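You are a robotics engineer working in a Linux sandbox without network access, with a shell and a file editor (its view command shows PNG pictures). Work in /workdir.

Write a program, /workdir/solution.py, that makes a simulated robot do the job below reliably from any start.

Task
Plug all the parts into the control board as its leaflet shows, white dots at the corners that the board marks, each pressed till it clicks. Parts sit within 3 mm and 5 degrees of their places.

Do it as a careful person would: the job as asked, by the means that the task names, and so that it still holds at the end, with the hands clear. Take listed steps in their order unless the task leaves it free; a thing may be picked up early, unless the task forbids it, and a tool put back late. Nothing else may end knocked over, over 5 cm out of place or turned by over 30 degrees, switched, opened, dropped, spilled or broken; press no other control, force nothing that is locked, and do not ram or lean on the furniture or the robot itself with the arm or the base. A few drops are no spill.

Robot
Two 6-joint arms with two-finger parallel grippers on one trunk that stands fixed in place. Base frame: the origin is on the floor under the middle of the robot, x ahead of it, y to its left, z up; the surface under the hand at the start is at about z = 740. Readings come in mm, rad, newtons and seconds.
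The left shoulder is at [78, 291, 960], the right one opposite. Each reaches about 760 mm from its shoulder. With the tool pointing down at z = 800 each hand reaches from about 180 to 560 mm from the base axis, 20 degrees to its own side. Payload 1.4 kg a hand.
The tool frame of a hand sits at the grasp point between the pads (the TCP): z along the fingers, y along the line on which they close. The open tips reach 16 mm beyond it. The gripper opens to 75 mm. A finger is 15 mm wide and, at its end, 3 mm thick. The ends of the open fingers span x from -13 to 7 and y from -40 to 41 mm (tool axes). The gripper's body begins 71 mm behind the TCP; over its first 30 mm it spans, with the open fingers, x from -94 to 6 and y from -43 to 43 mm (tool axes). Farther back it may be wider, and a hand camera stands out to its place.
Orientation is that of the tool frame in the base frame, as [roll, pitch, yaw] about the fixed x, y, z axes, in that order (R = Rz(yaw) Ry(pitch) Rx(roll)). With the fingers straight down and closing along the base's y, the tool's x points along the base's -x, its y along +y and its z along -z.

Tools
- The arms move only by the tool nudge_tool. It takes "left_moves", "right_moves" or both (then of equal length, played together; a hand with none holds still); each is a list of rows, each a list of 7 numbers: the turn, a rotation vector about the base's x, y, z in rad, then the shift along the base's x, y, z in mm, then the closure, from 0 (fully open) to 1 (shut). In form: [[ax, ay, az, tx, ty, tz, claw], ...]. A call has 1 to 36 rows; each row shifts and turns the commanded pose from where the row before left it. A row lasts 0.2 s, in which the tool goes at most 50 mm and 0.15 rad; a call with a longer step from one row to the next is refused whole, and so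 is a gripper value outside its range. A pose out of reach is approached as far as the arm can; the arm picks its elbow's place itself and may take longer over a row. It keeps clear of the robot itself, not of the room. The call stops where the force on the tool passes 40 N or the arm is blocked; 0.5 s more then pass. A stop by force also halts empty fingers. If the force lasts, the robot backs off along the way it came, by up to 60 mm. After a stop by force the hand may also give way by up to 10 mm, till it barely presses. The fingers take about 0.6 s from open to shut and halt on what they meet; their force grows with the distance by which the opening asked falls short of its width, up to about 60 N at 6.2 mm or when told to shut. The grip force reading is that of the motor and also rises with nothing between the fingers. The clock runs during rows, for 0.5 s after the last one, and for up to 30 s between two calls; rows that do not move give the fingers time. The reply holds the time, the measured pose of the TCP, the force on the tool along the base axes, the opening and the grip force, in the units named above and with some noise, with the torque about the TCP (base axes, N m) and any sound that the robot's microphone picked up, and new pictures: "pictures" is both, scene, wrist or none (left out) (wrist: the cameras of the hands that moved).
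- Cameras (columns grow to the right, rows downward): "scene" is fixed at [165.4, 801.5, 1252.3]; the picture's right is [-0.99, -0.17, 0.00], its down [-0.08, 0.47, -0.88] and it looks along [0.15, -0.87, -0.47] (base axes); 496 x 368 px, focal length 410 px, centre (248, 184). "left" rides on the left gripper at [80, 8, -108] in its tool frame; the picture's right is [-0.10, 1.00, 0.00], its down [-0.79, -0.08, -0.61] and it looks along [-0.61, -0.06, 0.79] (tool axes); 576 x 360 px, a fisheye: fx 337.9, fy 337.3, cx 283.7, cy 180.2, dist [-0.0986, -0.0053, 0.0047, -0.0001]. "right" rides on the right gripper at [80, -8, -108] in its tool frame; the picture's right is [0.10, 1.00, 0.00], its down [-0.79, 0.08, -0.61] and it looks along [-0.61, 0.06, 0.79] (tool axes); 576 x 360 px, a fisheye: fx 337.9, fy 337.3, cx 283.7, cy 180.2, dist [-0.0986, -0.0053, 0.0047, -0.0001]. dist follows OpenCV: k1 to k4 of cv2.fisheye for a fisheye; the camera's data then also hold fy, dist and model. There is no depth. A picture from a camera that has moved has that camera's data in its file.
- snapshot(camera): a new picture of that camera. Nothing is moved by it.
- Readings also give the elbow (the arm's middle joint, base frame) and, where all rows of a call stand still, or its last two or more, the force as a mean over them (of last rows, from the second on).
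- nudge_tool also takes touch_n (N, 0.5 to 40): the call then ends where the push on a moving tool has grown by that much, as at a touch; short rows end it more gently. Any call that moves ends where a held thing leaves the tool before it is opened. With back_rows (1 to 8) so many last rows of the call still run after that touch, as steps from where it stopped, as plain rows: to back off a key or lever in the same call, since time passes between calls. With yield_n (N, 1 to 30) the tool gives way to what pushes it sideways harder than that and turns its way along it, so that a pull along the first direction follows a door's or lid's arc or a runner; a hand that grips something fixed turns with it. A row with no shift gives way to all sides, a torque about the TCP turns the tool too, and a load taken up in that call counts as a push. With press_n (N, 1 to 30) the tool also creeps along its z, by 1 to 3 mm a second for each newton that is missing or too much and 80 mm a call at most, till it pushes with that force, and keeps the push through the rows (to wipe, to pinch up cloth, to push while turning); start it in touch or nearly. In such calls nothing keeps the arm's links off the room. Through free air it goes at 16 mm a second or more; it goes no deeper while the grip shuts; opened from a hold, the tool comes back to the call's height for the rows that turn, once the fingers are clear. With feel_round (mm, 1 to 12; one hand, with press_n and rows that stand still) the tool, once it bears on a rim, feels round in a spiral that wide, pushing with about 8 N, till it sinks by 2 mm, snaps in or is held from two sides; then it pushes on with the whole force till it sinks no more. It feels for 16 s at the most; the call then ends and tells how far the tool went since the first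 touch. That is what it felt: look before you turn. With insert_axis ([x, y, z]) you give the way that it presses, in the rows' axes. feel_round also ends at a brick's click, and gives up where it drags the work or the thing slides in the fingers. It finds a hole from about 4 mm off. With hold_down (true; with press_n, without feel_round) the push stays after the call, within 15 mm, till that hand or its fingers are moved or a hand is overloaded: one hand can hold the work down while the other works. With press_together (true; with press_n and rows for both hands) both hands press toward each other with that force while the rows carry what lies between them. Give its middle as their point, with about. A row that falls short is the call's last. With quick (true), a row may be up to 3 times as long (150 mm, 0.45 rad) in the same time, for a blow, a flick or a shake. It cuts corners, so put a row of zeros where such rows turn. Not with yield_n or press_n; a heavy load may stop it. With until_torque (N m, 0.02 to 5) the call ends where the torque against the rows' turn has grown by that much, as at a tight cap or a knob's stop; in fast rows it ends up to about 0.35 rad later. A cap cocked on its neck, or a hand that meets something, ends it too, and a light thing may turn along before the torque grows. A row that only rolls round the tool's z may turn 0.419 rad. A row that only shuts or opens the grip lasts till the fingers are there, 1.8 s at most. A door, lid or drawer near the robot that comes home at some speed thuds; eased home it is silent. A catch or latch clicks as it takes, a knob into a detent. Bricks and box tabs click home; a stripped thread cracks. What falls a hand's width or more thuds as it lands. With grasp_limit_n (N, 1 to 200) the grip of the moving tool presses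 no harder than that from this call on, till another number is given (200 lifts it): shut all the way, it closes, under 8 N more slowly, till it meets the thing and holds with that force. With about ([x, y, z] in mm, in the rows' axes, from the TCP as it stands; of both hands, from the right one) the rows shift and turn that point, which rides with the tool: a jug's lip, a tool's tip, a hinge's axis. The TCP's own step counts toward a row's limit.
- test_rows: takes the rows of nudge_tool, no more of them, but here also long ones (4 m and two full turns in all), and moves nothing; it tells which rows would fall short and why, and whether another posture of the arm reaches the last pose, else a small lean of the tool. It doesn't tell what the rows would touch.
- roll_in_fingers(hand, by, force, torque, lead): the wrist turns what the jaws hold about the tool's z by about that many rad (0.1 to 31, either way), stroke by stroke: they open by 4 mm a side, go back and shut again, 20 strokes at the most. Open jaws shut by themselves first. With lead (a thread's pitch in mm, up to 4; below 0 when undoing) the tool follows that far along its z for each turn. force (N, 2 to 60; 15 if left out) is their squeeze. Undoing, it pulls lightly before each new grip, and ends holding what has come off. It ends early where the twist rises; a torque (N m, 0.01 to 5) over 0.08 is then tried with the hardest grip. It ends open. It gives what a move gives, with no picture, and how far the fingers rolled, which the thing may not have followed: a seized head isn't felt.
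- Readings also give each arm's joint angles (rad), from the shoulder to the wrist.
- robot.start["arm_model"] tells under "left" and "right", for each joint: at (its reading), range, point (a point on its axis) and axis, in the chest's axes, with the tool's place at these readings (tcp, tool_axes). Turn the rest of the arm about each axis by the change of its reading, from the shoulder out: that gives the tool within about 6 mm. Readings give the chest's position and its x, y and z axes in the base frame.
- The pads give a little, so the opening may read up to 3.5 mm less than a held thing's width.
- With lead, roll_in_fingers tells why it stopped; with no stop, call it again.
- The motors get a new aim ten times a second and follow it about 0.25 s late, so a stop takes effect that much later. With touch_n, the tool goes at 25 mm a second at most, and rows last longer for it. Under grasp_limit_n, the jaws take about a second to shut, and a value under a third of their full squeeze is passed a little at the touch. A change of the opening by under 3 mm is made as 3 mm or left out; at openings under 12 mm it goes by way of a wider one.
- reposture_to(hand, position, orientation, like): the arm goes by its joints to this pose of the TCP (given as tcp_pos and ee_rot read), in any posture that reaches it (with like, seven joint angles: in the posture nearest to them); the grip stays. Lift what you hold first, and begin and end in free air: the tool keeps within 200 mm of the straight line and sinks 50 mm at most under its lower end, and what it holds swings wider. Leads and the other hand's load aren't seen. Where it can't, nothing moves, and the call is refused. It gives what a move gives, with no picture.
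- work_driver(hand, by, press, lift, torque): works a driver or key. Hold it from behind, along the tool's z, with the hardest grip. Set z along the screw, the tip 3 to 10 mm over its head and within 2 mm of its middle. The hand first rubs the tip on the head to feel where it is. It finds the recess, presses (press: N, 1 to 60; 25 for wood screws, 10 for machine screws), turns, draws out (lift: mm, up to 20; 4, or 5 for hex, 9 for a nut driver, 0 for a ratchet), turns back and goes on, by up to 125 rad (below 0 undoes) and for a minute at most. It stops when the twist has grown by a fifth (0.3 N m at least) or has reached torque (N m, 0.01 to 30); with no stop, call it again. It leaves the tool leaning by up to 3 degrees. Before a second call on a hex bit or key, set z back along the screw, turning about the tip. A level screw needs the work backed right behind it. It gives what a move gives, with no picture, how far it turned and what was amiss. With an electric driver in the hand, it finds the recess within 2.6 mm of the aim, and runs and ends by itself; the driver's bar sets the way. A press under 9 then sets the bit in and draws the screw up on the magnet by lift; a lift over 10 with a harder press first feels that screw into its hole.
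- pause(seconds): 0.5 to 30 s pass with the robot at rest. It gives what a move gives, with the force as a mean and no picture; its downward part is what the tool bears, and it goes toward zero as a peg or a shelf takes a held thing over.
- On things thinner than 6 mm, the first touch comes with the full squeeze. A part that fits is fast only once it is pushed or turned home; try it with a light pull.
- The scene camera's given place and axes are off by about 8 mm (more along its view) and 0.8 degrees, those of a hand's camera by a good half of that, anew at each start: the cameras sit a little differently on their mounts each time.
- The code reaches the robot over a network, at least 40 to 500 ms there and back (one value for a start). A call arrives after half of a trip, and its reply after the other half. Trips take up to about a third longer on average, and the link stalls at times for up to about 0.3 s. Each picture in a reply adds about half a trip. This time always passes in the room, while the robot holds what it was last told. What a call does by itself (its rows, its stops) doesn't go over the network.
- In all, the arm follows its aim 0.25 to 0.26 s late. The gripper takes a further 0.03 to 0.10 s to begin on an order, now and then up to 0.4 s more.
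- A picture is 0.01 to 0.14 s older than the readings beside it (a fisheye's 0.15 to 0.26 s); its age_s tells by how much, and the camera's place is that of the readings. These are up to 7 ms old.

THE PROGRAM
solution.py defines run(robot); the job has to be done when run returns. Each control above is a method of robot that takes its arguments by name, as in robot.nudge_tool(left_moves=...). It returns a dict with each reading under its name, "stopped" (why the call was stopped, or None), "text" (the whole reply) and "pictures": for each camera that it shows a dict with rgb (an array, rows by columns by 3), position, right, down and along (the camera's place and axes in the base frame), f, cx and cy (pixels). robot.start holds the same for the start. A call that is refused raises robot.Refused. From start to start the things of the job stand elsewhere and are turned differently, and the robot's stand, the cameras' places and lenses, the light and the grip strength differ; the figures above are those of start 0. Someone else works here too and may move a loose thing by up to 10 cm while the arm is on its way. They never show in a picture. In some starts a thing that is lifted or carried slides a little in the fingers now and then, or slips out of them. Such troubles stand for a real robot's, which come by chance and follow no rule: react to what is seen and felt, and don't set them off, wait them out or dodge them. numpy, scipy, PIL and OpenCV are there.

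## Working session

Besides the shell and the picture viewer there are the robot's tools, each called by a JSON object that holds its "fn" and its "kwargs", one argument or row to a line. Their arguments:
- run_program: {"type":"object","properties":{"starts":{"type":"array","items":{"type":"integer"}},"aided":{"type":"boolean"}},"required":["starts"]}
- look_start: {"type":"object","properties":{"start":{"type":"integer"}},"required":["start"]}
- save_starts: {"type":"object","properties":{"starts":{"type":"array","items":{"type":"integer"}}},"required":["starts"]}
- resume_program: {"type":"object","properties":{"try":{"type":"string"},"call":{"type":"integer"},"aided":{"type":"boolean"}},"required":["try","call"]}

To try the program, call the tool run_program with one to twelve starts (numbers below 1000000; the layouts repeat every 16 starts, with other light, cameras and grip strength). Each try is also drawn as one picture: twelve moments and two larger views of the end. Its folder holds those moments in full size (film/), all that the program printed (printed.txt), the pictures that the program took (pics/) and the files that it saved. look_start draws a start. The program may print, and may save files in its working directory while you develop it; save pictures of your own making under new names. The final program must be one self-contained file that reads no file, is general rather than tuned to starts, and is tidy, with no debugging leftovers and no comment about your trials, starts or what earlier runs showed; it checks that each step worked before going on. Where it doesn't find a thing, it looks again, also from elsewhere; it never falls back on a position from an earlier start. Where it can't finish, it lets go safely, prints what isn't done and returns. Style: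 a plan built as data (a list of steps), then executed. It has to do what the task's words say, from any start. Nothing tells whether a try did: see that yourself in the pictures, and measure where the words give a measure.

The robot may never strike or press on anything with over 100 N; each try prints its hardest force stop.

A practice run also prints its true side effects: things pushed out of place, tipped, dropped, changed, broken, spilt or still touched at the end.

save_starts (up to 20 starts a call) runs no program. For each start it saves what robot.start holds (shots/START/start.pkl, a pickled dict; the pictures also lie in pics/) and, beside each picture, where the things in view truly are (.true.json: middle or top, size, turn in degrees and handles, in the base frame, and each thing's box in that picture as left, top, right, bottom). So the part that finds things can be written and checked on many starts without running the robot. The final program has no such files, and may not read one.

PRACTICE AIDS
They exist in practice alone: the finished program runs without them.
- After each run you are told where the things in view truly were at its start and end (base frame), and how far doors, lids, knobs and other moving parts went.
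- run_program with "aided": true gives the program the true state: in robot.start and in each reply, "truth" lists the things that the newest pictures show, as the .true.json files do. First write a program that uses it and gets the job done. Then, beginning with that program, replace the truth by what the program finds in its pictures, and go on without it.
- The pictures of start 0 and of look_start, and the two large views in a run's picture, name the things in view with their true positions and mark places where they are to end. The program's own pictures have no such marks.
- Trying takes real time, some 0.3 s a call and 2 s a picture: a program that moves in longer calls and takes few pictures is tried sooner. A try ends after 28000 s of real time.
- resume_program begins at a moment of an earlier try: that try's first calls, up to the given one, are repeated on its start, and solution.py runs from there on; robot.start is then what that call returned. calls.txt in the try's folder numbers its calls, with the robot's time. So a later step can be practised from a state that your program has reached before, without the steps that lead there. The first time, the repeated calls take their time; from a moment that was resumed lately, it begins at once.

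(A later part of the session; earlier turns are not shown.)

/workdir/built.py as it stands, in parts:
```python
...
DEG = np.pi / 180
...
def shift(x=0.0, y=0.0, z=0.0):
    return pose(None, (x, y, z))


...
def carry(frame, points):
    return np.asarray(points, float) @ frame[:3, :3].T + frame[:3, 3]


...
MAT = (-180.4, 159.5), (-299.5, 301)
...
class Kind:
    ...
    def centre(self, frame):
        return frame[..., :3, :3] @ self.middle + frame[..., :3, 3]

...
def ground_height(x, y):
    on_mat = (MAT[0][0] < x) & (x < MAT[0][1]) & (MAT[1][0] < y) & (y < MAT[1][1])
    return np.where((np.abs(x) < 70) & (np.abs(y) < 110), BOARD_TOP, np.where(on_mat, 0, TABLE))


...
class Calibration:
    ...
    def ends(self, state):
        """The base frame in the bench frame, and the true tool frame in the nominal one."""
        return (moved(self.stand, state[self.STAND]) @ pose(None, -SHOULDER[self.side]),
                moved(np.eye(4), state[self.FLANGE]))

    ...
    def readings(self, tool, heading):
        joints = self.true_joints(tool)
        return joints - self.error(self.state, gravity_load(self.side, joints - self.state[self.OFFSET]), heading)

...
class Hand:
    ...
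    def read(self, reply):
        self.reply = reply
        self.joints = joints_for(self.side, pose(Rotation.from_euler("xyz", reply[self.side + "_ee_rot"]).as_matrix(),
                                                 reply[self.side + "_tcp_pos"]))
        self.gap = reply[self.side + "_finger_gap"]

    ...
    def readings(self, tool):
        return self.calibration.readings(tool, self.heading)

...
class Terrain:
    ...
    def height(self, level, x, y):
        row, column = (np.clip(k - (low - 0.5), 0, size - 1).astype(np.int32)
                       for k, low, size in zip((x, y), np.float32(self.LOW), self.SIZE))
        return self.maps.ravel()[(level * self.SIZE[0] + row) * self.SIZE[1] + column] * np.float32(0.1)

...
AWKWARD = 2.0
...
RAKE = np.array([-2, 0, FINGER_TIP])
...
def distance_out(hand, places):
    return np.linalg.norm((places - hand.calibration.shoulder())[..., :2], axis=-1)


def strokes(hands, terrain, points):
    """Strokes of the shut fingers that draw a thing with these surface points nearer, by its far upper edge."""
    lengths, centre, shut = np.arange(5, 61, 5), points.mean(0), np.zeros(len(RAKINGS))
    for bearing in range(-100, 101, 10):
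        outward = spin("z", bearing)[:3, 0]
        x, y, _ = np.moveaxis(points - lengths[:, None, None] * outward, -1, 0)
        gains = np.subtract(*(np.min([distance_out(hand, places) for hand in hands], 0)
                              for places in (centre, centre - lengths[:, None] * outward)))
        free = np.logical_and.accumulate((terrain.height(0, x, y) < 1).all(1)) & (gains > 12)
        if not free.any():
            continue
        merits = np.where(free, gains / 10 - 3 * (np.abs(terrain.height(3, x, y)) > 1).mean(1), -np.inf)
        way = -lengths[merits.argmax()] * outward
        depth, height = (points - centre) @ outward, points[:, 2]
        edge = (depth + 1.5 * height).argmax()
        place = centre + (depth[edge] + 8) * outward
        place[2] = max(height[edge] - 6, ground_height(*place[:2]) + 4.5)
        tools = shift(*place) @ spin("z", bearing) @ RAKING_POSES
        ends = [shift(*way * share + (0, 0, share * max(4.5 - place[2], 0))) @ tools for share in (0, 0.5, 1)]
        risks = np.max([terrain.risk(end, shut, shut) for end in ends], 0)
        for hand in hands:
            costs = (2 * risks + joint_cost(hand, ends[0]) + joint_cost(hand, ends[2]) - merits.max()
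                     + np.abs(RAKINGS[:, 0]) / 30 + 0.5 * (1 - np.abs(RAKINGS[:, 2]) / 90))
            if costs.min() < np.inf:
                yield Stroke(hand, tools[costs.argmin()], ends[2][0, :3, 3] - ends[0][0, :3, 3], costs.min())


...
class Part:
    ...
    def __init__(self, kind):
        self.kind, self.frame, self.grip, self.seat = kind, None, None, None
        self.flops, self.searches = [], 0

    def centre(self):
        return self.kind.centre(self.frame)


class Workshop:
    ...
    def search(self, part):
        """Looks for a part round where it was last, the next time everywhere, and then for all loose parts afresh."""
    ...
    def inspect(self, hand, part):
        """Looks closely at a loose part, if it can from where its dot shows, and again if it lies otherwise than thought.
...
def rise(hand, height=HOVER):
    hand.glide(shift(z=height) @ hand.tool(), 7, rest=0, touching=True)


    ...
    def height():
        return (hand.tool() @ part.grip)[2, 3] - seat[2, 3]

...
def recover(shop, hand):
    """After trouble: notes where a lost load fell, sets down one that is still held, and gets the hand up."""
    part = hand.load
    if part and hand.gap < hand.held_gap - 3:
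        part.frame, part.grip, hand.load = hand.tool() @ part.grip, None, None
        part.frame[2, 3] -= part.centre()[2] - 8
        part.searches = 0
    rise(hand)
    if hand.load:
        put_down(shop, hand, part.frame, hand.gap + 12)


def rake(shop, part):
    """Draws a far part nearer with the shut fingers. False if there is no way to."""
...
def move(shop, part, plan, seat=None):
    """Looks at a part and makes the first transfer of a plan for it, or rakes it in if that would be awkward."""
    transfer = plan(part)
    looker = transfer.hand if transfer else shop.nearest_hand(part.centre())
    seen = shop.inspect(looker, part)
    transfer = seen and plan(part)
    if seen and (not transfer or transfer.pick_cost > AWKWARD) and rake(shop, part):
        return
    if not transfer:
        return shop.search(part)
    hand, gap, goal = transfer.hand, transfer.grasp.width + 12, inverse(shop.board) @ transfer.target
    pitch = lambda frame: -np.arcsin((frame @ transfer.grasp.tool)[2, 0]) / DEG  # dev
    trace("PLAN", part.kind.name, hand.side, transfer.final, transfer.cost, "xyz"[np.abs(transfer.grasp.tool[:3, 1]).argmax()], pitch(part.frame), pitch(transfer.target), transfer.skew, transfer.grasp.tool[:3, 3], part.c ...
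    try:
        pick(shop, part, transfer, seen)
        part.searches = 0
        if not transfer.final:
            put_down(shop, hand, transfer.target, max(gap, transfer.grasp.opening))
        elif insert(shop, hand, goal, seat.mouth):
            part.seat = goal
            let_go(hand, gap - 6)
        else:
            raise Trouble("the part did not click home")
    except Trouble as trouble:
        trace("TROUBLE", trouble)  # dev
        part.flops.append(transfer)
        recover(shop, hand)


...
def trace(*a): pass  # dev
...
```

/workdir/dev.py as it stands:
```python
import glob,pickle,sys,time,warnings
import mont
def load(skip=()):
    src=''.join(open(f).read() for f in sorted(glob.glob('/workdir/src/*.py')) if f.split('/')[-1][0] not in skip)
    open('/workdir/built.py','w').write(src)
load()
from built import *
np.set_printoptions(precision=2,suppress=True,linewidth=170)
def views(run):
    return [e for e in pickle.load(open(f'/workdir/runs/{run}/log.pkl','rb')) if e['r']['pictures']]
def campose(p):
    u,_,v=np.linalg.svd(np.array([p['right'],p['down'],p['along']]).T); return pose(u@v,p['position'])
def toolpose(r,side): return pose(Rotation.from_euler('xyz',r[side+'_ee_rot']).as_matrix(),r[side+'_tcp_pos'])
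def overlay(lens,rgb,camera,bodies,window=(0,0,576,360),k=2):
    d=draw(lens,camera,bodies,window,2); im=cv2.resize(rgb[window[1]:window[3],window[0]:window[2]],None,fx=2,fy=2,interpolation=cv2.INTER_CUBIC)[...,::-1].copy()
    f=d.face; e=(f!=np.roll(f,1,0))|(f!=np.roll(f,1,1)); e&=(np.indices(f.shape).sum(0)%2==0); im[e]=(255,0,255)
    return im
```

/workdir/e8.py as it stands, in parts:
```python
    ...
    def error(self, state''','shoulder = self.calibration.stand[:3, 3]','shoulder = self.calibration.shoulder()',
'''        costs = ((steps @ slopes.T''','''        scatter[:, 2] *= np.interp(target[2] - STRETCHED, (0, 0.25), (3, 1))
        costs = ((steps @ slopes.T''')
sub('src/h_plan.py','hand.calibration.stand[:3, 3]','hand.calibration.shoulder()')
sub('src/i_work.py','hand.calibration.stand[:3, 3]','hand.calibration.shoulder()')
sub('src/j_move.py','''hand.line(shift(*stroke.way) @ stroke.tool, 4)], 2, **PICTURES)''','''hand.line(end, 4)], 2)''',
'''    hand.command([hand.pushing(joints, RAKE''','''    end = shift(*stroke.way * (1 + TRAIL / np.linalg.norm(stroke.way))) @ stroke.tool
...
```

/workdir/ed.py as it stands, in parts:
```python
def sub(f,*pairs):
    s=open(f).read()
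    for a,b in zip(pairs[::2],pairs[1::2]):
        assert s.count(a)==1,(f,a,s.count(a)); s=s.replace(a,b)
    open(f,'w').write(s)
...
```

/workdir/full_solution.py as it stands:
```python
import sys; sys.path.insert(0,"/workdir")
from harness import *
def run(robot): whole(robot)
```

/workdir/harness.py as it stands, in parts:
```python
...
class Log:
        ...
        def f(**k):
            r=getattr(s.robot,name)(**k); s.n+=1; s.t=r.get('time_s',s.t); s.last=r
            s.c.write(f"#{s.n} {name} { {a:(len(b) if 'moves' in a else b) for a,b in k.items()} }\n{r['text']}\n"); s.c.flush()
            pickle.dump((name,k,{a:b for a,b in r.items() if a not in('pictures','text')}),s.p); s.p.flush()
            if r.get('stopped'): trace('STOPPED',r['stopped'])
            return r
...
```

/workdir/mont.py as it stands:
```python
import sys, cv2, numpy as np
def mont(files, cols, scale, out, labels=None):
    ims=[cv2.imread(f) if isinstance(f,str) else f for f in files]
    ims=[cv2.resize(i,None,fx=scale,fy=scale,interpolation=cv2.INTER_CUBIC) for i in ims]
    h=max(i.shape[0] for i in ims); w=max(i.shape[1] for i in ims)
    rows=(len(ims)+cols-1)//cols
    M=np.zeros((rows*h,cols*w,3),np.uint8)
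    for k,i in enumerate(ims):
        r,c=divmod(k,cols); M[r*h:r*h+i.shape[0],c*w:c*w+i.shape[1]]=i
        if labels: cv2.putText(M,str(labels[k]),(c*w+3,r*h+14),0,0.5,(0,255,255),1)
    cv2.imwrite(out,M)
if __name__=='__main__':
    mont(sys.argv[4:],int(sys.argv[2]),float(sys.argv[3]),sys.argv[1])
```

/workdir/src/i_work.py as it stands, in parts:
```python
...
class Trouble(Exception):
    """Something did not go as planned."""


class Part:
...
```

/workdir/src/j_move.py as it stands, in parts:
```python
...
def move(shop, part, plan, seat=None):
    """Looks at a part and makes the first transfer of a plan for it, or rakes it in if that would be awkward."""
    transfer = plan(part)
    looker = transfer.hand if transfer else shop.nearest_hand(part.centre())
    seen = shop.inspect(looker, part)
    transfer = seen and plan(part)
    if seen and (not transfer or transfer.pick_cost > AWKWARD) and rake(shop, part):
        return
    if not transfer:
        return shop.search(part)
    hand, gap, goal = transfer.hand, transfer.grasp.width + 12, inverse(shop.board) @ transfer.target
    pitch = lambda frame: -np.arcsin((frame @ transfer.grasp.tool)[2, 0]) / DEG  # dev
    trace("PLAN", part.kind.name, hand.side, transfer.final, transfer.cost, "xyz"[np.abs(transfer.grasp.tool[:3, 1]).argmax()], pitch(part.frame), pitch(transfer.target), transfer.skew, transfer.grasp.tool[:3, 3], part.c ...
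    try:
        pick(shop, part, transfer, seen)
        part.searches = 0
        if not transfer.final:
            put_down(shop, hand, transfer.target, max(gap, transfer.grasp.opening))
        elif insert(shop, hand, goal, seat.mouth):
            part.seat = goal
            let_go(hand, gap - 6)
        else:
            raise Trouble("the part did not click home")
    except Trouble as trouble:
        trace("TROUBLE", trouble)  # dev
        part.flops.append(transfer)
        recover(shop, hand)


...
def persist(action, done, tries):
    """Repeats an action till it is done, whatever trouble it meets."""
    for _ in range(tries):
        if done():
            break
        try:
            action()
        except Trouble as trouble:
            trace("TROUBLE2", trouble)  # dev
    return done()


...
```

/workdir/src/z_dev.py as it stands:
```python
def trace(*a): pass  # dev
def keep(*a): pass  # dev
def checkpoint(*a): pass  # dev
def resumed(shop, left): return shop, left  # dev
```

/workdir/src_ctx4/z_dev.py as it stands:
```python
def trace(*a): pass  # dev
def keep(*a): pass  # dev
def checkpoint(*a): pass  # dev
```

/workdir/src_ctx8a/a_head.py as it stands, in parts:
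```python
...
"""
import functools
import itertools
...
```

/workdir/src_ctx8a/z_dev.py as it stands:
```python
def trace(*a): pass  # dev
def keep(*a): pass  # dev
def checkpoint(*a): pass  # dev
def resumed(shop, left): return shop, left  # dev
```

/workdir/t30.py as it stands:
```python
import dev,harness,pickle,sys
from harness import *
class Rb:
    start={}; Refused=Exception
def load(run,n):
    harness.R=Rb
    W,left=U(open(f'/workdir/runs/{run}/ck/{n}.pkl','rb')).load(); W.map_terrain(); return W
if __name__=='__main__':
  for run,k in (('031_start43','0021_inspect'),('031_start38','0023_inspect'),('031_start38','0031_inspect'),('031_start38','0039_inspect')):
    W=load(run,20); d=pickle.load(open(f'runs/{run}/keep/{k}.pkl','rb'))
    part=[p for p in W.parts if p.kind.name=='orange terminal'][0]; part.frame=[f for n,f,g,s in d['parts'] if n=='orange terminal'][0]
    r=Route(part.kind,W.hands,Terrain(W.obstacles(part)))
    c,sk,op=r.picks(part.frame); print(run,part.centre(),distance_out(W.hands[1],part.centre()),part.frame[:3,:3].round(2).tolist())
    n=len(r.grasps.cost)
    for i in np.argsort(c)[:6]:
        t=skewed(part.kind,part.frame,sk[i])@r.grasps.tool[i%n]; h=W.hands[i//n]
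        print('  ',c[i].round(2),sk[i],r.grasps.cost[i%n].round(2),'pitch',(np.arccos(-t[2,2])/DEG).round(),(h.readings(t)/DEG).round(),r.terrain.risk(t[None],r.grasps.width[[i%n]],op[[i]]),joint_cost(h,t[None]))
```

```bash
cd /workdir; grep -n -E "orange terminal|TROUBLE|closed|held|down|SEARCH" runs/027_start27/trace.txt | awk -F: '$1<330' | cut -c1-170 | head -50; sed -n '/^def laid_flat/,/^def mismatch/p;/^def ground_height/,/^$/p;/^def skewed/,/^$/p' built.py | head -90
```

```text
59:20 85s c42 found orange terminal [0.49 [173.35 -275.65 3.18] [0.91 0.04 -0.41]]
80:23 127s c52 down [-3.67 -0.00 -2.51]
82:24 128s c52 down [-6.37 0.52 -2.31]
83:24 128s c52 TROUBLE the fingers did not get round the part
95:28 139s c55 down [-3.69 -0.04 -2.94]
97:29 141s c55 down [-2.88 -1.00 -1.30]
99:30 142s c55 down [-2.10 -1.23 -0.63]
101:31 143s c55 down [-1.19 -0.33 -1.39]
102:32 145s c55 closed 18.00 19.00
104:32 145s c56 held True 0.74 0.77 [-0.07 -0.17 -0.03 0.24 -0.39 0.03]
125:41 175s c59 down [-1.59 0.46 -2.91]
127:42 177s c59 down [-1.27 0.14 0.24]
128:43 178s c59 closed 17.70 19.00
130:43 178s c60 held True 0.79 0.84 [-0.39 -0.31 0.46 0.37 -0.28 0.05]
159:59 225s c69 down [-5.56 -0.90 -2.19]
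161:60 226s c69 down [-3.09 -1.45 -1.72]
163:61 228s c69 down [0.95 -1.02 -0.21]
164:62 229s c69 closed 21.90 23.00
166:62 229s c69 held True 0.78 0.79 [0.04 0.08 -0.19 0.24 -0.01 0.00]
185:70 261s c76 down [3.49 1.31 -1.04]
187:71 262s c76 down [3.12 0.00 -0.36]
189:72 264s c76 down [0.98 0.29 0.22]
190:73 265s c76 closed 21.90 23.00
192:73 265s c77 held True 0.83 0.84 [-0.08 -0.10 0.03 0.03 -0.07 0.01]
213:83 305s c82 down [-4.37 -2.21 -3.46]
215:84 307s c82 down [-3.96 -1.65 -2.41]
217:85 308s c83 down [-0.84 -0.19 -0.58]
218:86 310s c83 closed 12.90 14.30
220:86 310s c83 held True 0.78 0.82 [-0.02 -0.06 -0.15 -0.48 0.77 0.01]
252:101 354s c92 down [-0.85 2.08 -0.45]
253:102 356s c92 closed 21.00 22.00
255:102 356s c92 held False 0.35 0.31 [-0.10 -0.00 -0.07 -0.09 -0.35 -0.00]
274:110 384s c96 down [1.57 0.51 1.88]
276:111 385s c96 down [1.16 1.08 1.67]
278:112 386s c96 down [-0.54 -1.57 -2.11]
280:113 388s c96 down [-0.04 -1.32 -1.64]
281:114 389s c96 closed 11.70 13.50
283:114 389s c96 held True 0.81 0.79 [-0.01 0.09 0.22 -0.03 0.03 -0.00]
313:131 430s c102 down [0.41 0.22 -2.67]
315:132 431s c102 down [1.09 0.38 -0.31]
316:133 433s c102 closed 21.00 22.00
318:133 433s c103 held True 0.39 0.52 [0.04 -0.06 -0.97 0.03 -1.13 0.01]
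def ground_height(x, y):
    on_mat = (MAT[0][0] < x) & (x < MAT[0][1]) & (MAT[1][0] < y) & (y < MAT[1][1])
    return np.where((np.abs(x) < 70) & (np.abs(y) < 110), BOARD_TOP, np.where(on_mat, 0, TABLE))

def skewed(kind, frame, degrees, axis=(0, 0, 1)):
    """A part's pose turned about an axis through its middle."""
    return moved(frame @ shift(*kind.middle), np.r_[np.multiply(axis, degrees * DEG), 0, 0, 0]) @ shift(*-kind.middle)

def laid_flat(kind, frame):
    """The pose near this one in which the part rests on a face on level ground, or None if there is none."""
    rest = max(RESTS.values(), key=lambda rest: rest[2, :3] @ frame[2, :3])
    turned = frame[:3, :3] @ rest[:3, :3].T
    x, y, _ = kind.centre(frame)
    flat = kind.resting(spin("z", np.arctan2(turned[1, 0] - turned[0, 1], turned[0, 0] + turned[1, 1]) / DEG) @ rest,
                        x, y, ground_height(x, y))
    distance, angle = mismatch(kind, flat, frame)
    return flat if distance < 3 and angle < 12 else None


# ---------------------------------------------------------------- the arm's joints

JOINT_LOW = np.array([-2.58, -1.53, 0.35, -1.53, -1.53, -2.05])
JOINT_HIGH = np.array([2.58, 2.05, 3.05, 1.53, 1.53, 2.05])
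JOINT_AXES = np.array([(0, 0, 1), (0, 1, 0), (0, 1, 0), (0, 1, 0), (-1, 0, 0), (0, 0, 1)], float)
JOINT_TURNS = np.pad(np.cross(np.eye(3), JOINT_AXES[:, None]), ((0, 0), (0, 1), (0, 1)))
JOINT_STEPS = np.array([(0, 0, 0), (20, 0, 0), (0, 0, 264), (-60, 0, 245), (0, 0, 74), (0, 0, 0)], float)
STRETCHED = 0.7  # An arm whose elbow is straighter than this may sway for a while after a long move.
STIFFNESS = np.array([80, 80, 80, 10, 10, 10.0])
WRIST_TO_TOOL = np.array([44, 0, 166.3])
SHOULDER = {"left": np.array([60, 300, 960.0]), "right": np.array([60, -300, 960.0])}
SIDE = {"left": 1, "right": -1}


def attitude(yaw, pitch):
    """Fingers down, leaned outward by the pitch and turned by the yaw."""
    return spin("z", yaw) @ spin("y", 180 - pitch)


def joints_for(side, tools):
    """Joint angles for tool poses in the base frame (one or a stack), elbow up; out of range where out of reach."""
    axes = tools[..., :3, :3]
    x, y, z = np.moveaxis(tools[..., :3, 3] - axes @ WRIST_TO_TOOL - SHOULDER[side], -1, 0)
    swing = np.arctan2(y, x)
    cos, sin = np.cos(swing)[..., None], np.sin(swing)[..., None]
    outward = cos * axes[..., 0, :] + sin * axes[..., 1, :]
    across = cos * axes[..., 1, :] - sin * axes[..., 0, :]
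    pitch = np.arctan2(outward[..., 2], axes[..., 2, 2]) % (2 * np.pi)
    reach, height = np.hypot(x, y) - 20 - 74 * np.sin(pitch), z - 74 * np.cos(pitch)
    upper, fore = 264, np.hypot(60, 245)
    bend = (reach ** 2 + height ** 2 - upper ** 2 - fore ** 2) / (2 * upper * fore)
    bend = np.arccos(bend.clip(-1, 1))
    shoulder = np.arctan2(reach, height) - np.arctan2(fore * np.sin(bend), upper + fore * np.cos(bend))
    elbow = bend + np.arctan2(60, 245)
    return np.stack([swing, shoulder, elbow, pitch - shoulder - elbow, np.arcsin(across[..., 2].clip(-1, 1)),
                     np.arctan2(across[..., 0], across[..., 1])], -1)


def slack(joints):
    """How far the tightest joint is from its end, in rad."""
    return np.minimum(joints - JOINT_LOW, JOINT_HIGH - joints).min(-1)


def chain(side, joints):
    """The frames of the six links and of the tool, for one set of joint angles or a stack."""
    frames, frame = [], pose(None, SHOULDER[side])
    for step, turning, angle in zip(JOINT_STEPS, JOINT_TURNS, np.transpose(joints)[..., None, None]):
        frame = frame @ (pose(None, step) + np.sin(angle) * turning + (1 - np.cos(angle)) * (turning @ turning))
        frames.append(frame)
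    return frames + [frame @ pose(None, WRIST_TO_TOOL)]


def jacobian(side, joints, point):
    """How the tool turns and how a point of its frame moves with each joint, a column to each."""
    *links, tool = chain(side, joints)
    place = (tool[..., :3, :3] @ point[..., None])[..., 0] + tool[..., :3, 3]
    axes = np.array([link[..., :3, :3] @ axis for link, axis in zip(links, JOINT_AXES)])
    return np.moveaxis(np.concatenate([axes, np.cross(axes, place - np.array(links)[..., :3, 3])], -1), 0, -1)


def deflection(side, joints, point, force):
    """How far the command must lead the soft joints for a point of the tool frame to press down with the force."""
    return -force * jacobian(side, joints, point)[..., 5, :] / 1000 / STIFFNESS


# ---------------------------------------------------------------- the hand's shape

FINGER_FRONT, FINGER_TIP = 6.4, 15.7
FINGER_SECTIONS = np.array([  # z, x of the sloping edge, y of the pad, y of the back
    (FINGER_TIP, -5.3, 0.3, 2.7), (-13.4, -28, 0.8, 7.5), (-38, -53, 2, 17.7), (-54, -90, 2.7, 24.3),
    (-66, -94, 3, 25)])
```

```bash
cd /workdir; grep -n -E "orange terminal" runs/027_start27/trace.txt | cut -c1-170 | head -30; grep -n -E "PLAN .* (8|-8|16|-16|24|-24|32|-32|40|-40) \[" -A14 runs/02[037]_*/trace.txt runs/031*/trace.txt | grep -E "PLAN|closed|held|TROUBLE" | cut -c6-150 | head -60
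```

```text
59:20 85s c42 found orange terminal [0.49 [173.35 -275.65 3.18] [0.91 0.04 -0.41]]
631:293 817s c151 SEARCH orange terminal 1
641:296 828s c155 found orange terminal [0.50 [174.38 -275.70 2.53] [0.92 0.02 -0.39]]
642:296 828s c156 SEARCH orange terminal 2
685:311 898s c164 found orange terminal None
686:311 898s c164 SEARCH orange terminal 3
727:325 960s c182 found orange terminal [0.50 [173.90 -275.54 2.88] [0.92 0.03 -0.40]]
734:325 960s c183 SEARCH orange terminal 4
744:328 984s c186 found orange terminal [0.48 [174.38 -275.72 2.50] [0.92 0.02 -0.39]]
745:328 984s c188 SEARCH orange terminal 5
788:343 1054s c196 found orange terminal None
789:343 1054s c196 SEARCH orange terminal 6
830:357 1117s c215 found orange terminal [0.50 [174.03 -275.56 2.74] [0.92 0.04 -0.38]]
837:357 1117s c216 SEARCH orange terminal 7
847:360 1142s c220 found orange terminal [0.49 [174.41 -275.74 2.51] [0.92 0.02 -0.40]]
848:360 1142s c220 SEARCH orange terminal 8
891:375 1212s c229 found orange terminal None
893:375 1212s c229 SEARCH orange terminal 9
934:389 1274s c246 found orange terminal [0.49 [173.95 -275.52 2.91] [0.92 0.03 -0.39]]
941:389 1274s c247 SEARCH orange terminal 10
951:392 1297s c251 found orange terminal [0.48 [174.44 -275.77 2.52] [0.92 0.02 -0.40]]
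952:392 1297s c252 SEARCH orange terminal 11
995:407 1367s c259 found orange terminal None
996:407 1367s c259 SEARCH orange terminal 12
1037:421 1429s c276 found orange terminal [0.50 [173.83 -275.48 3.02] [0.92 0.04 -0.39]]
1044:421 1429s c277 SEARCH orange terminal 13
1054:424 1452s c281 found orange terminal [0.49 [174.65 -275.67 2.32] [0.92 0.02 -0.38]]
1055:424 1452s c282 SEARCH orange terminal 14
1098:439 1522s c291 found orange terminal None
1099:439 1522s c291 SEARCH orange terminal 15
023_start16/trace.txt:208:87 302s c92 PLAN driver left False 12.94 x -29.99 -30.00 16 [0.00 15.91 3.55] [-203.09 286.64 3.50]
023_start16/trace.txt-215-90 312s c93 closed 16.20 17.00
023_start16/trace.txt-217-90 312s c93 held False 0.32 0.39 [0.01 -0.02 -2.17 0.54 0.61 -0.00]
023_start31/trace.txt:1012:479 1480s c328 PLAN green fuse left False 24.52 z -18.23 -35.00 -40 [13.72 0.45 15.02] [-191.67 -36.54 -1.22]
023_start31/trace.txt-1019-482 1496s c329 closed 38.40 30.05
023_start31/trace.txt-1020-483 1498s c329 TROUBLE the fingers did not grip the part as planned
023_start31/trace.txt-1026-485 1508s c340 PLAN green fuse left False 16.16 y -21.90 -20.00 0 [14.78 0.00 17.63] [-192.87 -36.89 0.68]
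027_start19/trace.txt:477:219 688s c141 PLAN relay left False 9.85 z 45.00 45.00 -16 [10.25 -6.01 15.35] [148.41 214.29 7.79]
027_start19/trace.txt-486-223 699s c142 closed 30.40 30.70
027_start19/trace.txt-488-223 699s c143 held True 0.74 0.91 [0.45 0.49 -0.94 2.56 0.61 0.01]
027_start22/trace.txt:72:21 124s c51 PLAN red fuse right False 19.56 y 40.00 40.00 40 [12.26 0.00 4.74] [128.39 -21.54 4.45]
027_start22/trace.txt-85-27 139s c52 closed 0.00 29.00
027_start22/trace.txt-86-28 140s c52 TROUBLE the fingers did not grip the part as planned
027_start22/trace.txt:96:31 150s c56 PLAN red fuse right False 18.94 y 45.02 45.00 16 [12.37 0.00 4.77] [151.52 -18.88 4.45]
027_start22/trace.txt:843:390 1211s c206 PLAN green terminal left False 12.58 y 45.00 45.00 -8 [14.26 0.00 6.30] [140.70 74.43 7.55]
027_start22/trace.txt-852-394 1222s c207 closed 14.20 15.24
027_start22/trace.txt-854-394 1222s c208 held True 0.72 0.72 [0.03 0.13 0.09 -0.08 -0.20 -0.01]
027_start22/trace.txt:1030:462 1483s c248 PLAN red fuse right False 17.24 y 45.00 45.00 16 [12.37 0.00 4.77] [151.46 -18.85 4.45]
027_start22/trace.txt-1041-467 1495s c249 closed 27.70 29.00
027_start22/trace.txt-1043-467 1495s c249 held False 0.25 0.37 [0.20 0.00 -0.52 0.83 1.56 0.02]
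027_start26/trace.txt:72:21 120s c51 PLAN receiver right False 11.87 x 45.00 45.00 -24 [0.00 10.25 26.77] [127.10 4.01 10.15]
027_start26/trace.txt-79-24 129s c51 closed 28.80 30.00
027_start26/trace.txt-81-24 129s c52 held False 0.37 0.45 [-0.22 0.22 -0.02 -1.13 -0.15 -0.05]
031_start38/trace.txt:210:81 360s c106 PLAN red fuse right False 13.50 y 40.00 40.00 8 [13.82 0.00 11.27] [95.37 -73.21 4.45]
031_start38/trace.txt-217-84 371s c107 closed 27.80 29.00
031_start38/trace.txt-219-84 371s c108 held True 0.65 0.84 [0.02 -0.15 -0.08 2.99 -0.11 0.04]
```

```bash
cd /workdir; cat ed.py; cp -r src src_ctx9a; cat > e1.py <<'E'
from ed import *
sub('h_plan','''        gains = np.subtract(*(np.min([distance_out(hand, places) for hand in hands], 0)
                              for places in (centre, centre - lengths[:, None] * outward)))
        free = np.logical_and.accumulate((terrain.height(0, x, y) < 1).all(1)) & (gains > 12)
''','''        centres = centre - lengths[:, None] * outward
        gains = np.subtract(*(np.min([distance_out(hand, places) for hand in hands], 0) for places in (centre, centres)))
        level = ground_height(*centres.T[:2]) <= ground_height(*centre[:2])
        free = np.logical_and.accumulate((terrain.height(0, x, y) < 1).all(1) & level) & (gains > 8)
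''')
sub('h_plan','''        ends = [shift(*way * share + (0, 0, share * max(4.5 - place[2], 0))) @ tools for share in (0, 0.5, 1)]
''','''        ends = [shift(*way * share) @ tools for share in (0, 0.5, 1)]
''')
sub('h_plan','''ends[2][0, :3, 3] - ends[0][0, :3, 3], costs.min())''','''way, costs.min())''')
sub('h_plan','''    """Strokes of the shut fingers that draw a thing with these surface points nearer, by its far upper edge."""''',
'''    """Strokes of the shut fingers that draw a thing with these surface points nearer, by its far upper edge.

    A thing behind the mat does not climb it, but is squared up against its edge.
    """''')
sub('i_work','self.flops, self.searches = [], 0','self.flops, self.searches, self.strokes = [], 0, 0')
sub('j_move','''    part.searches = 0
    rise(hand)
    return True
''','''    part.searches, part.strokes = 0, part.strokes + 1
    rise(hand)
    if not shop.inspect(hand, part):
        shop.search(part)
    return True
''')
sub('j_move','''    if seen and (not transfer or transfer.pick_cost > AWKWARD) and rake(shop, part):
''','''    bearable = AWKWARD + 2.5 * (part.centre()[0] > MAT[0][1]) + part.strokes - len(part.flops)
    if seen and (not transfer or transfer.pick_cost > bearable) and rake(shop, part):
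''')
E
python3 e1.py; python3 dev.py; cat >> t30.py <<'E'
    S=sorted(strokes(W.hands,r.terrain,carry(part.frame,part.kind.points)),key=lambda s:s.cost)
    for s in S[:2]: print('   stroke',s.way.round(),round(s.cost,2),carry(s.tool,RAKE).round(),(s.hand.readings(s.tool)/DEG).round())
E
python3 t30.py | grep -v "^   inf"
```

```text
def sub(f,*pairs):
    s=open(f).read()
    for a,b in zip(pairs[::2],pairs[1::2]):
        assert s.count(a)==1,(f,a,s.count(a)); s=s.replace(a,b)
    open(f,'w').write(s)
def cut(f,a,b,new):
    s=open(f).read(); i=s.index(a); j=s.index(b,i) if b else len(s); open(f,'w').write(s[:i]+new+s[j:])
031_start43 [ 175.9  -276.35    2.06] 635.0475693865407 [[0.31, -0.34, 0.89], [-0.11, -0.94, -0.32], [0.94, -0.0, -0.33]]
   3.59 16 0.8 pitch 41.0 [ 6. 68. 56. 17. -6. 11.] [0.49] [0.]
   4.34 16 1.02 pitch 36.0 [ 6. 74. 40. 31. -5. 11.] [0.] [0.8]
   5.03 8 0.26 pitch 46.0 [  7.  68.  59.  10. -13.  17.] [2.73] [0.]
   5.16 16 0.81 pitch 46.0 [ 6. 64. 66.  5. -7. 10.] [2.06] [0.]
   7.81 16 0.54 pitch 36.0 [ 5. 78. 32. 35. -5. 11.] [1.] [2.55]
   9.05 16 0.56 pitch 36.0 [ 5. 80. 29. 37. -5. 11.] [1.] [3.49]
   stroke [-60.   0.   5.] -5.98 [ 198. -277.   -0.] [ 10.  70.  57.  13.  -7. -79.]
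   stroke [-59. -10.   5.] -5.97 [ 199. -273.   -0.] [  8.  71.  52.  22.   1. -88.]
031_start38 [ 176.93 -244.92    2.19] 640.4361882297438 [[0.22, 0.83, 0.52], [0.29, -0.56, 0.77], [0.93, -0.02, -0.36]]
   7.32 -40 0.26 pitch 44.0 [  1.  70.  54.  15.  10. -11.] [1.82] [0.]
   stroke [-52. -30.   5.] -4.73 [ 197. -233.   -0.] [  6.  66.  76. -10.   6. -97.]
   stroke [-45.   0.   1.] -3.74 [ 194. -244.    4.] [  9.  70.  58.  13.  -7. -85.]
031_start38 [ 170.6  -249.31    4.16] 633.8925452441642 [[0.27, 0.59, 0.76], [0.01, -0.79, 0.61], [0.96, -0.16, -0.22]]
   3.9 -24 1.02 pitch 43.0 [-1. 68. 55. 19. 15. -6.] [0.] [0.]
   4.06 -24 0.54 pitch 43.0 [-1. 71. 50. 21. 15. -6.] [0.] [0.1]
   4.2 -24 0.56 pitch 43.0 [-1. 72. 48. 22. 14. -6.] [0.] [0.2]
   4.26 -24 1.68 pitch 43.0 [-1. 71. 48. 23. 15. -6.] [0.] [0.24]
   5.47 -24 1.05 pitch 38.0 [-1. 75. 39. 33. 14. -7.] [0.] [1.05]
   5.54 40 1.75 pitch 47.0 [  9.  71.  52.  17. -24.   5.] [0.04] [0.]
   stroke [-56. -21.   3.] -5.2 [ 191. -242.    2.] [  8.  71.  52.  23.  -3. -89.]
   stroke [-52. -30.   0.] -4.77 [ 186. -240.    5.] [  6.  68.  59.  20.   4. -99.]
031_start38 [ 174.05 -244.19   -1.08] 637.6007772296431 [[-0.91, 0.01, 0.42], [-0.0, -1.0, 0.02], [0.42, 0.02, 0.91]]
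   1.09 0 1.18 pitch 40.0 [ 4. 69. 54. 19. -4.  1.] [1.09] [0.]
   2.52 0 1.32 pitch 45.0 [ 5. 65. 65.  7. -5.  1.] [2.52] [0.]
   stroke [-56. -21.   4.] -5.22 [ 194. -237.    0.] [  8.  69.  61.  12.  -3. -89.]
   stroke [-59. -10.   4.] -5.07 [ 194. -241.    0.] [  7.  68.  63.  10.   1. -94.]Traceback (most recent call last):
  File "/workdir/e1.py", line 2, in <module>
    sub('h_plan','''        gains = np.subtract(*(np.min([distance_out(hand, places) for hand in hands], 0)
    ~~~^^^^^^^^^^^^^^^^^^^^^^^^^^^^^^^^^^^^^^^^^^^^^^^^^^^^^^^^^^^^^^^^^^^^^^^^^^^^^^^^^^^^^^^^^^^^^^^^^^^^
                                  for places in (centre, centre - lengths[:, None] * outward)))
                                  ^^^^^^^^^^^^^^^^^^^^^^^^^^^^^^^^^^^^^^^^^^^^^^^^^^^^^^^^^^^^^
    ...<4 lines>...
            free = np.logical_and.accumulate((terrain.height(0, x, y) < 1).all(1) & level) & (gains > 8)
            ^^^^^^^^^^^^^^^^^^^^^^^^^^^^^^^^^^^^^^^^^^^^^^^^^^^^^^^^^^^^^^^^^^^^^^^^^^^^^^^^^^^^^^^^^^^^
    ''')
    ^^^^
  File "/workdir/ed.py", line 2, in sub
    s=open(f).read()
      ~~~~^^^
FileNotFoundError: [Errno 2] No such file or directory: 'h_plan'
```

```bash
cd /workdir; sed -i -E "s/^sub\('([a-z]_[a-z]+)'/sub('src\/\1.py'/" e1.py; python3 e1.py; python3 dev.py; python3 t30.py | grep -E "stroke|^031"; cat > make.py <<'E'
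import glob,re,sys
src=''.join(open(f).read() for f in sorted(glob.glob('/workdir/src/*.py')) if not f.endswith('z_dev.py'))
out=''.join(l for l in src.splitlines(True) if not l.rstrip().endswith('# dev'))
compile(out,'s','exec'); open(sys.argv[1] if sys.argv[1:] else '/workdir/final.py','w').write(out); print(out.count('\n'),'lines')
E
python3 make.py; python3 -m pyflakes final.py 2>&1 | head; grep -n -E "trace|keep|dev" final.py; cp full_solution.py solution.py
```

```text
031_start43 [ 175.9  -276.35    2.06] 635.0475693865407 [[0.31, -0.34, 0.89], [-0.11, -0.94, -0.32], [0.94, -0.0, -0.33]]
   stroke [-15.  -0.  -0.] -1.06 [ 198. -277.   -0.] [ 10.  70.  57.  13.  -7. -79.]
   stroke [-15.  -3.  -0.] -1.02 [ 199. -273.   -0.] [  8.  71.  52.  22.   1. -88.]
031_start38 [ 176.93 -244.92    2.19] 640.4361882297438 [[0.22, 0.83, 0.52], [0.29, -0.56, 0.77], [0.93, -0.02, -0.36]]
   stroke [-17.  10.  -0.] -1.15 [ 193. -253.    4.] [  6.  68.  59.  15. -25.  85.]
   stroke [-17. -10.  -0.] -0.93 [ 197. -233.   -0.] [  6.  66.  76. -10.   6. -97.]
031_start38 [ 170.6  -249.31    4.16] 633.8925452441642 [[0.27, 0.59, 0.76], [0.01, -0.79, 0.61], [0.96, -0.16, -0.22]]
   stroke [-11.  10.  -0.] -0.61 [ 186. -261.    4.] [  7.  69.  56.  22. -31.  96.]
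   stroke [-11. -10.  -0.] -0.38 [ 186. -237.    5.] [   3.   64.   85.  -20.   17. -105.]
031_start38 [ 174.05 -244.19   -1.08] 637.6007772296431 [[-0.91, 0.01, 0.42], [-0.0, -1.0, 0.02], [0.42, 0.02, 0.91]]
   stroke [-15.  -0.  -0.] -1.5 [ 191. -244.    1.] [  9.  69.  60.  12.  -7. -85.]
   stroke [-15.  -3.  -0.] -1.49 [ 194. -241.    0.] [  7.  71.  53.  22.   1. -94.]
python3.13: No module named pyflakesTraceback (most recent call last):
  File "/workdir/make.py", line 4, in <module>
    compile(out,'s','exec'); open(sys.argv[1] if sys.argv[1:] else '/workdir/final.py','w').write(out); print(out.count('\n'),'lines')
    ~~~~~~~^^^^^^^^^^^^^^^^
  File "s", line 2168
    return done()
IndentationError: expected an indented block after 'except' statement on line 2167
grep: final.py: No such file or directory
```

```bash
cd /workdir; cat > e1.py <<'E'
from ed import *
sub('src/j_move.py','''        try:
            action()
        except Trouble as trouble:
            trace("TROUBLE2", trouble)  # dev
''','''        with contextlib.suppress(Trouble):
            action()
''','''    except Trouble as trouble:
        trace("TROUBLE", trouble)  # dev
''','''    except Trouble:
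''')
sub('src/a_head.py','import functools','import contextlib\nimport functools')
sub('src/i_work.py','''    """Something did not go as planned."""
''','''    """Something did not go as planned."""
    def __init__(self, text): trace("TROUBLE", text); super().__init__(text)  # dev
''')
E
python3 e1.py; python3 dev.py; python3 make.py; grep -n -E "trace|keep|dev" final.py
```

```text
2251 lines
301:        pad = 1 + 0.04 * (high - low).max(1, keepdims=True)
653:        toward = (toward / np.linalg.norm(toward, axis=1, keepdims=True)).astype(np.float32)
734:        for keep, rounds in ((3, 2), (1, 4)):
738:            frames = [frames[k] for k in np.argsort(flaws)[:keep] if flaws[k] < flaws.min() + 70]
761:    trace = ((between[0, 0] + between[1, 1]) * np.cos(angles) + (between[0, 1] - between[1, 0]) * np.sin(angles)).max()
762:    return np.linalg.norm(kind.centre(a) - kind.centre(b)), np.arccos(min((trace + between[2, 2] - 1) / 2, 1)) / DEG
1334:# ---------------------------------------------------------------- what the hand must keep clear of
```

{"fn": "run_program", "kwargs": {
  "starts": [59,54,58,48,51]
}}

```text
start 59: the program ran to its end; ended at 2320 s after 842 calls; force stops 0; side effects: none; picture: runs/032_start59/film.png
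truly, at the start (base frame, mm): processor module middle [593.0, 310.0, 758.0], turned 165.0 degrees; regulator module middle [314.0, 59.0, 748.0], turned -47.0 degrees; receiver module middle [627.0, 99.0, 758.0], turned -87.0 degrees; motor driver middle [654.0, 268.0, 756.0], turned -97.0 degrees; motor driver middle [412.0, 341.0, 751.0], turned -178.0 degrees; plug-in relay middle [518.0, 303.0, 756.0], turned -63.0 degrees; plug-in relay middle [377.0, -24.0, 756.0], turned 66.0 degrees; green blade fuse middle [623.0, -119.0, 752.0], turned -39.0 degrees; orange blade fuse middle [445.0, -143.0, 752.0], turned -90.0 degrees; red blade fuse middle [345.0, -198.0, 752.0], turned 88.0 degrees; two-way terminal block middle [385.0, 136.0, 755.0], turned -34.0 degrees; two-way terminal block middle [369.0, -96.0, 755.0], turned -18.0 degrees; three-way terminal block middle [688.0, -246.0, 751.0], turned 68.0 degrees; four-way terminal block middle [382.0, -184.0, 755.0], turned -89.0 degrees; speed knob middle [325.0, 270.0, 752.0], turned -177.0 degrees; control board middle [515.0, 30.0, 768.0], turned -90.0 degrees
truly, at the end (base frame, mm): processor module middle [470.0, -6.0, 775.0], turned -90.0 degrees; regulator module middle [518.0, -26.0, 775.0], turned -89.0 degrees; receiver module middle [518.0, -60.0, 776.0], turned -90.0 degrees; motor driver middle [518.0, 10.0, 777.0], turned -90.0 degrees; motor driver middle [518.0, 46.0, 777.0], turned -91.0 degrees; plug-in relay middle [519.0, 118.0, 781.0], turned -90.0 degrees; plug-in relay middle [519.0, 82.0, 781.0], turned 90.0 degrees; green blade fuse middle [471.0, 118.0, 780.0], turned -90.0 degrees; orange blade fuse middle [471.0, 80.0, 781.0], turned 90.0 degrees; red blade fuse middle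 [471.0, 42.0, 781.0], turned 90.0 degrees; two-way terminal block middle [563.0, 118.0, 777.0], turned -91.0 degrees; two-way terminal block middle [563.0, 76.0, 777.0], turned -90.0 degrees; three-way terminal block middle [563.0, 22.0, 777.0], turned -90.0 degrees; four-way terminal block middle [563.0, -40.0, 777.0], turned -90.0 degrees; speed knob middle [470.0, -58.0, 786.0], turned 48.0 degrees; flux jar middle [395.0, 415.0, 765.0], turned -90.0 degrees
plug the orange terminal into POWER: the part is not in yet
All parts have clicked home.
cpu 371 MB 437

start 54: the program ran to its end; ended at 1953 s after 665 calls; force stops 0; side effects: none; picture: runs/032_start54/film.png
truly, at the start (base frame, mm): processor module middle [396.0, -20.0, 758.0], turned 96.0 degrees; regulator module middle [324.0, 256.0, 753.0], turned -66.0 degrees; receiver module middle [347.0, -7.0, 758.0], turned 124.0 degrees; motor driver middle [327.0, 120.0, 753.0], turned -172.0 degrees; motor driver middle [406.0, 185.0, 756.0], turned -157.0 degrees; plug-in relay middle [363.0, 60.0, 756.0], turned 175.0 degrees; plug-in relay middle [349.0, 188.0, 756.0], turned -145.0 degrees; green blade fuse middle [570.0, -310.0, 752.0], turned -146.0 degrees; orange blade fuse middle [320.0, -263.0, 748.0], turned 172.0 degrees; red blade fuse middle [644.0, -42.0, 752.0], turned 50.0 degrees; two-way terminal block middle [656.0, 54.0, 755.0], turned 72.0 degrees; two-way terminal block middle [501.0, -258.0, 755.0], turned -122.0 degrees; three-way terminal block middle [691.0, -265.0, 751.0], turned 142.0 degrees; four-way terminal block middle [386.0, -245.0, 755.0], turned 158.0 degrees; speed knob middle [582.0, 114.0, 756.0], turned -74.0 degrees; folded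 club t-shirt middle [480.0, -468.0, 771.0], turned -89.0 degrees
truly, at the end (base frame, mm): processor module middle [470.0, -56.0, 775.0], turned -90.0 degrees; regulator module middle [519.0, -76.0, 775.0], turned -89.0 degrees; receiver module middle [519.0, -110.0, 776.0], turned -89.0 degrees; motor driver middle [518.0, -4.0, 777.0], turned -90.0 degrees; motor driver middle [518.0, -40.0, 777.0], turned -90.0 degrees; plug-in relay middle [518.0, 68.0, 781.0], turned 89.0 degrees; plug-in relay middle [518.0, 32.0, 781.0], turned 90.0 degrees; green blade fuse middle [470.0, 68.0, 780.0], turned 91.0 degrees; orange blade fuse middle [470.0, 30.0, 780.0], turned 90.0 degrees; red blade fuse middle [470.0, -8.0, 780.0], turned 90.0 degrees; two-way terminal block middle [562.0, 69.0, 777.0], turned -91.0 degrees; two-way terminal block middle [563.0, 27.0, 777.0], turned -90.0 degrees; three-way terminal block middle [563.0, -27.0, 777.0], turned -91.0 degrees; four-way terminal block middle [563.0, -89.0, 777.0], turned -90.0 degrees; speed knob middle [471.0, -108.0, 786.0], turned 12.0 degrees; flux jar middle [395.0, 365.0, 765.0], turned -90.0 degrees
All parts have clicked home.
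cpu 288 MB 441

start 58: the program ran to its end; ended at 1980 s after 639 calls; force stops 0; side effects: none; picture: runs/032_start58/film.png
truly, at the start (base frame, mm): processor module middle [377.0, 139.0, 755.0], turned 119.0 degrees; regulator module middle [694.0, 4.0, 757.0], turned 104.0 degrees; receiver module middle [691.0, -67.0, 758.0], turned 57.0 degrees; motor driver middle [679.0, 49.0, 756.0], turned -114.0 degrees; motor driver middle [423.0, 46.0, 756.0], turned 10.0 degrees; plug-in relay middle [445.0, 131.0, 756.0], turned -176.0 degrees; plug-in relay middle [436.0, -74.0, 756.0], turned -51.0 degrees; green blade fuse middle [375.0, 46.0, 749.0], turned -171.0 degrees; orange blade fuse middle [436.0, -121.0, 752.0], turned -148.0 degrees; red blade fuse middle [509.0, -222.0, 752.0], turned 77.0 degrees; two-way terminal block middle [703.0, -340.0, 755.0], turned 110.0 degrees; two-way terminal block middle [409.0, -196.0, 755.0], turned 52.0 degrees; three-way terminal block middle [398.0, -328.0, 755.0], turned 93.0 degrees; four-way terminal block middle [619.0, -280.0, 755.0], turned 116.0 degrees; speed knob middle [387.0, -145.0, 756.0], turned 155.0 degrees; dusting brush middle [440.0, 415.0, 783.0], turned -90.0 degrees
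truly, at the end (base frame, mm): processor module middle [519.0, -106.0, 775.0], turned -91.0 degrees; regulator module middle [567.0, -127.0, 775.0], turned -90.0 degrees; receiver module middle [567.0, -161.0, 776.0], turned -90.0 degrees; motor driver middle [567.0, -91.0, 777.0], turned -90.0 degrees; motor driver middle [568.0, -55.0, 777.0], turned -90.0 degrees; plug-in relay middle [568.0, -19.0, 781.0], turned 89.0 degrees; plug-in relay middle [568.0, 17.0, 781.0], turned 89.0 degrees; green blade fuse middle [520.0, 17.0, 781.0], turned 90.0 degrees; orange blade fuse middle [520.0, -20.0, 780.0], turned 89.0 degrees; red blade fuse middle [520.0, -58.0, 780.0], turned 90.0 degrees; two-way terminal block middle [612.0, -25.0, 777.0], turned -90.0 degrees; two-way terminal block middle [613.0, 17.0, 777.0], turned -90.0 degrees; three-way terminal block middle [612.0, -79.0, 777.0], turned -91.0 degrees; four-way terminal block middle [611.0, -141.0, 777.0], turned -91.0 degrees; speed knob middle [519.0, -158.0, 786.0], turned 170.0 degrees; dusting brush middle [440.0, 415.0, 783.0], turned -90.0 degrees
All parts have clicked home.
cpu 311 MB 443

start 48: the program ran to its end; ended at 2080 s after 655 calls; force stops 0; side effects: none; picture: runs/032_start48/film.png
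truly, at the start (base frame, mm): processor module middle [542.0, -42.0, 758.0], turned -153.0 degrees; regulator module middle [432.0, 302.0, 757.0], turned 69.0 degrees; receiver module middle [552.0, 13.0, 758.0], turned 73.0 degrees; motor driver middle [213.0, 316.0, 751.0], turned -63.0 degrees; motor driver middle [529.0, 158.0, 756.0], turned 105.0 degrees; plug-in relay middle [539.0, 91.0, 756.0], turned -37.0 degrees; plug-in relay middle [562.0, 185.0, 756.0], turned 86.0 degrees; green blade fuse middle [401.0, -216.0, 752.0], turned 18.0 degrees; orange blade fuse middle [520.0, -98.0, 752.0], turned -84.0 degrees; red blade fuse middle [484.0, -124.0, 752.0], turned 82.0 degrees; two-way terminal block middle [354.0, -209.0, 755.0], turned 10.0 degrees; two-way terminal block middle [510.0, -253.0, 755.0], turned 164.0 degrees; three-way terminal block middle [288.0, -9.0, 755.0], turned -9.0 degrees; four-way terminal block middle [553.0, -90.0, 755.0], turned -54.0 degrees; speed knob middle [225.0, 193.0, 752.0], turned -56.0 degrees; folded club t-shirt middle [380.0, -418.0, 771.0], turned -89.0 degrees
truly, at the end (base frame, mm): processor module middle [371.0, -6.0, 775.0], turned -89.0 degrees; regulator module middle [419.0, -26.0, 775.0], turned -90.0 degrees; receiver module middle [419.0, -60.0, 776.0], turned -90.0 degrees; motor driver middle [419.0, 46.0, 777.0], turned -91.0 degrees; motor driver middle [419.0, 10.0, 777.0], turned -90.0 degrees; plug-in relay middle [419.0, 118.0, 781.0], turned 90.0 degrees; plug-in relay middle [419.0, 82.0, 781.0], turned -90.0 degrees; green blade fuse middle [371.0, 118.0, 780.0], turned -90.0 degrees; orange blade fuse middle [371.0, 80.0, 780.0], turned 90.0 degrees; red blade fuse middle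 [371.0, 42.0, 780.0], turned -90.0 degrees; two-way terminal block middle [463.0, 76.0, 777.0], turned -91.0 degrees; two-way terminal block middle [463.0, 118.0, 777.0], turned -90.0 degrees; three-way terminal block middle [463.0, 22.0, 777.0], turned -91.0 degrees; four-way terminal block middle [464.0, -40.0, 777.0], turned -90.0 degrees; speed knob middle [371.0, -58.0, 786.0], turned 161.0 degrees; folded club t-shirt middle [380.0, -418.0, 771.0], turned -89.0 degrees
All parts have clicked home.
cpu 445 MB 437

start 51: the program ran to its end; ended at 1698 s after 593 calls; force stops 0; side effects: none; picture: runs/032_start51/film.png
truly, at the start (base frame, mm): processor module middle [631.0, -54.0, 758.0], turned -20.0 degrees; regulator module middle [392.0, -37.0, 757.0], turned 165.0 degrees; receiver module middle [657.0, -8.0, 758.0], turned -45.0 degrees; motor driver middle [323.0, 111.0, 751.0], turned -80.0 degrees; motor driver middle [593.0, -263.0, 756.0], turned 142.0 degrees; plug-in relay middle [664.0, 94.0, 756.0], turned -159.0 degrees; plug-in relay middle [353.0, -115.0, 756.0], turned -25.0 degrees; green blade fuse middle [658.0, -105.0, 752.0], turned 109.0 degrees; orange blade fuse middle [387.0, -324.0, 752.0], turned -136.0 degrees; red blade fuse middle [480.0, -339.0, 752.0], turned 52.0 degrees; two-way terminal block middle [607.0, -300.0, 755.0], turned 97.0 degrees; two-way terminal block middle [359.0, -254.0, 755.0], turned 1.0 degrees; three-way terminal block middle [344.0, -402.0, 755.0], turned -68.0 degrees; four-way terminal block middle [646.0, -267.0, 755.0], turned -83.0 degrees; speed knob middle [528.0, 27.0, 756.0], turned 119.0 degrees; dusting brush middle [390.0, 365.0, 783.0], turned -90.0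 degrees
truly, at the end (base frame, mm): processor module middle [471.0, -156.0, 775.0], turned -90.0 degrees; regulator module middle [519.0, -176.0, 775.0], turned -90.0 degrees; receiver module middle [519.0, -210.0, 776.0], turned -91.0 degrees; motor driver middle [519.0, -104.0, 777.0], turned -90.0 degrees; motor driver middle [519.0, -140.0, 777.0], turned -90.0 degrees; plug-in relay middle [519.0, -68.0, 781.0], turned 90.0 degrees; plug-in relay middle [519.0, -32.0, 781.0], turned 90.0 degrees; green blade fuse middle [471.0, -32.0, 780.0], turned 90.0 degrees; orange blade fuse middle [471.0, -70.0, 781.0], turned 89.0 degrees; red blade fuse middle [471.0, -108.0, 780.0], turned 91.0 degrees; two-way terminal block middle [563.0, -74.0, 777.0], turned -91.0 degrees; two-way terminal block middle [564.0, -32.0, 777.0], turned -90.0 degrees; three-way terminal block middle [563.0, -128.0, 777.0], turned -91.0 degrees; four-way terminal block middle [563.0, -190.0, 777.0], turned -91.0 degrees; speed knob middle [471.0, -208.0, 786.0], turned -170.0 degrees; dusting brush middle [390.0, 365.0, 783.0], turned -90.0 degrees
All parts have clicked home.
cpu 290 MB 438
```

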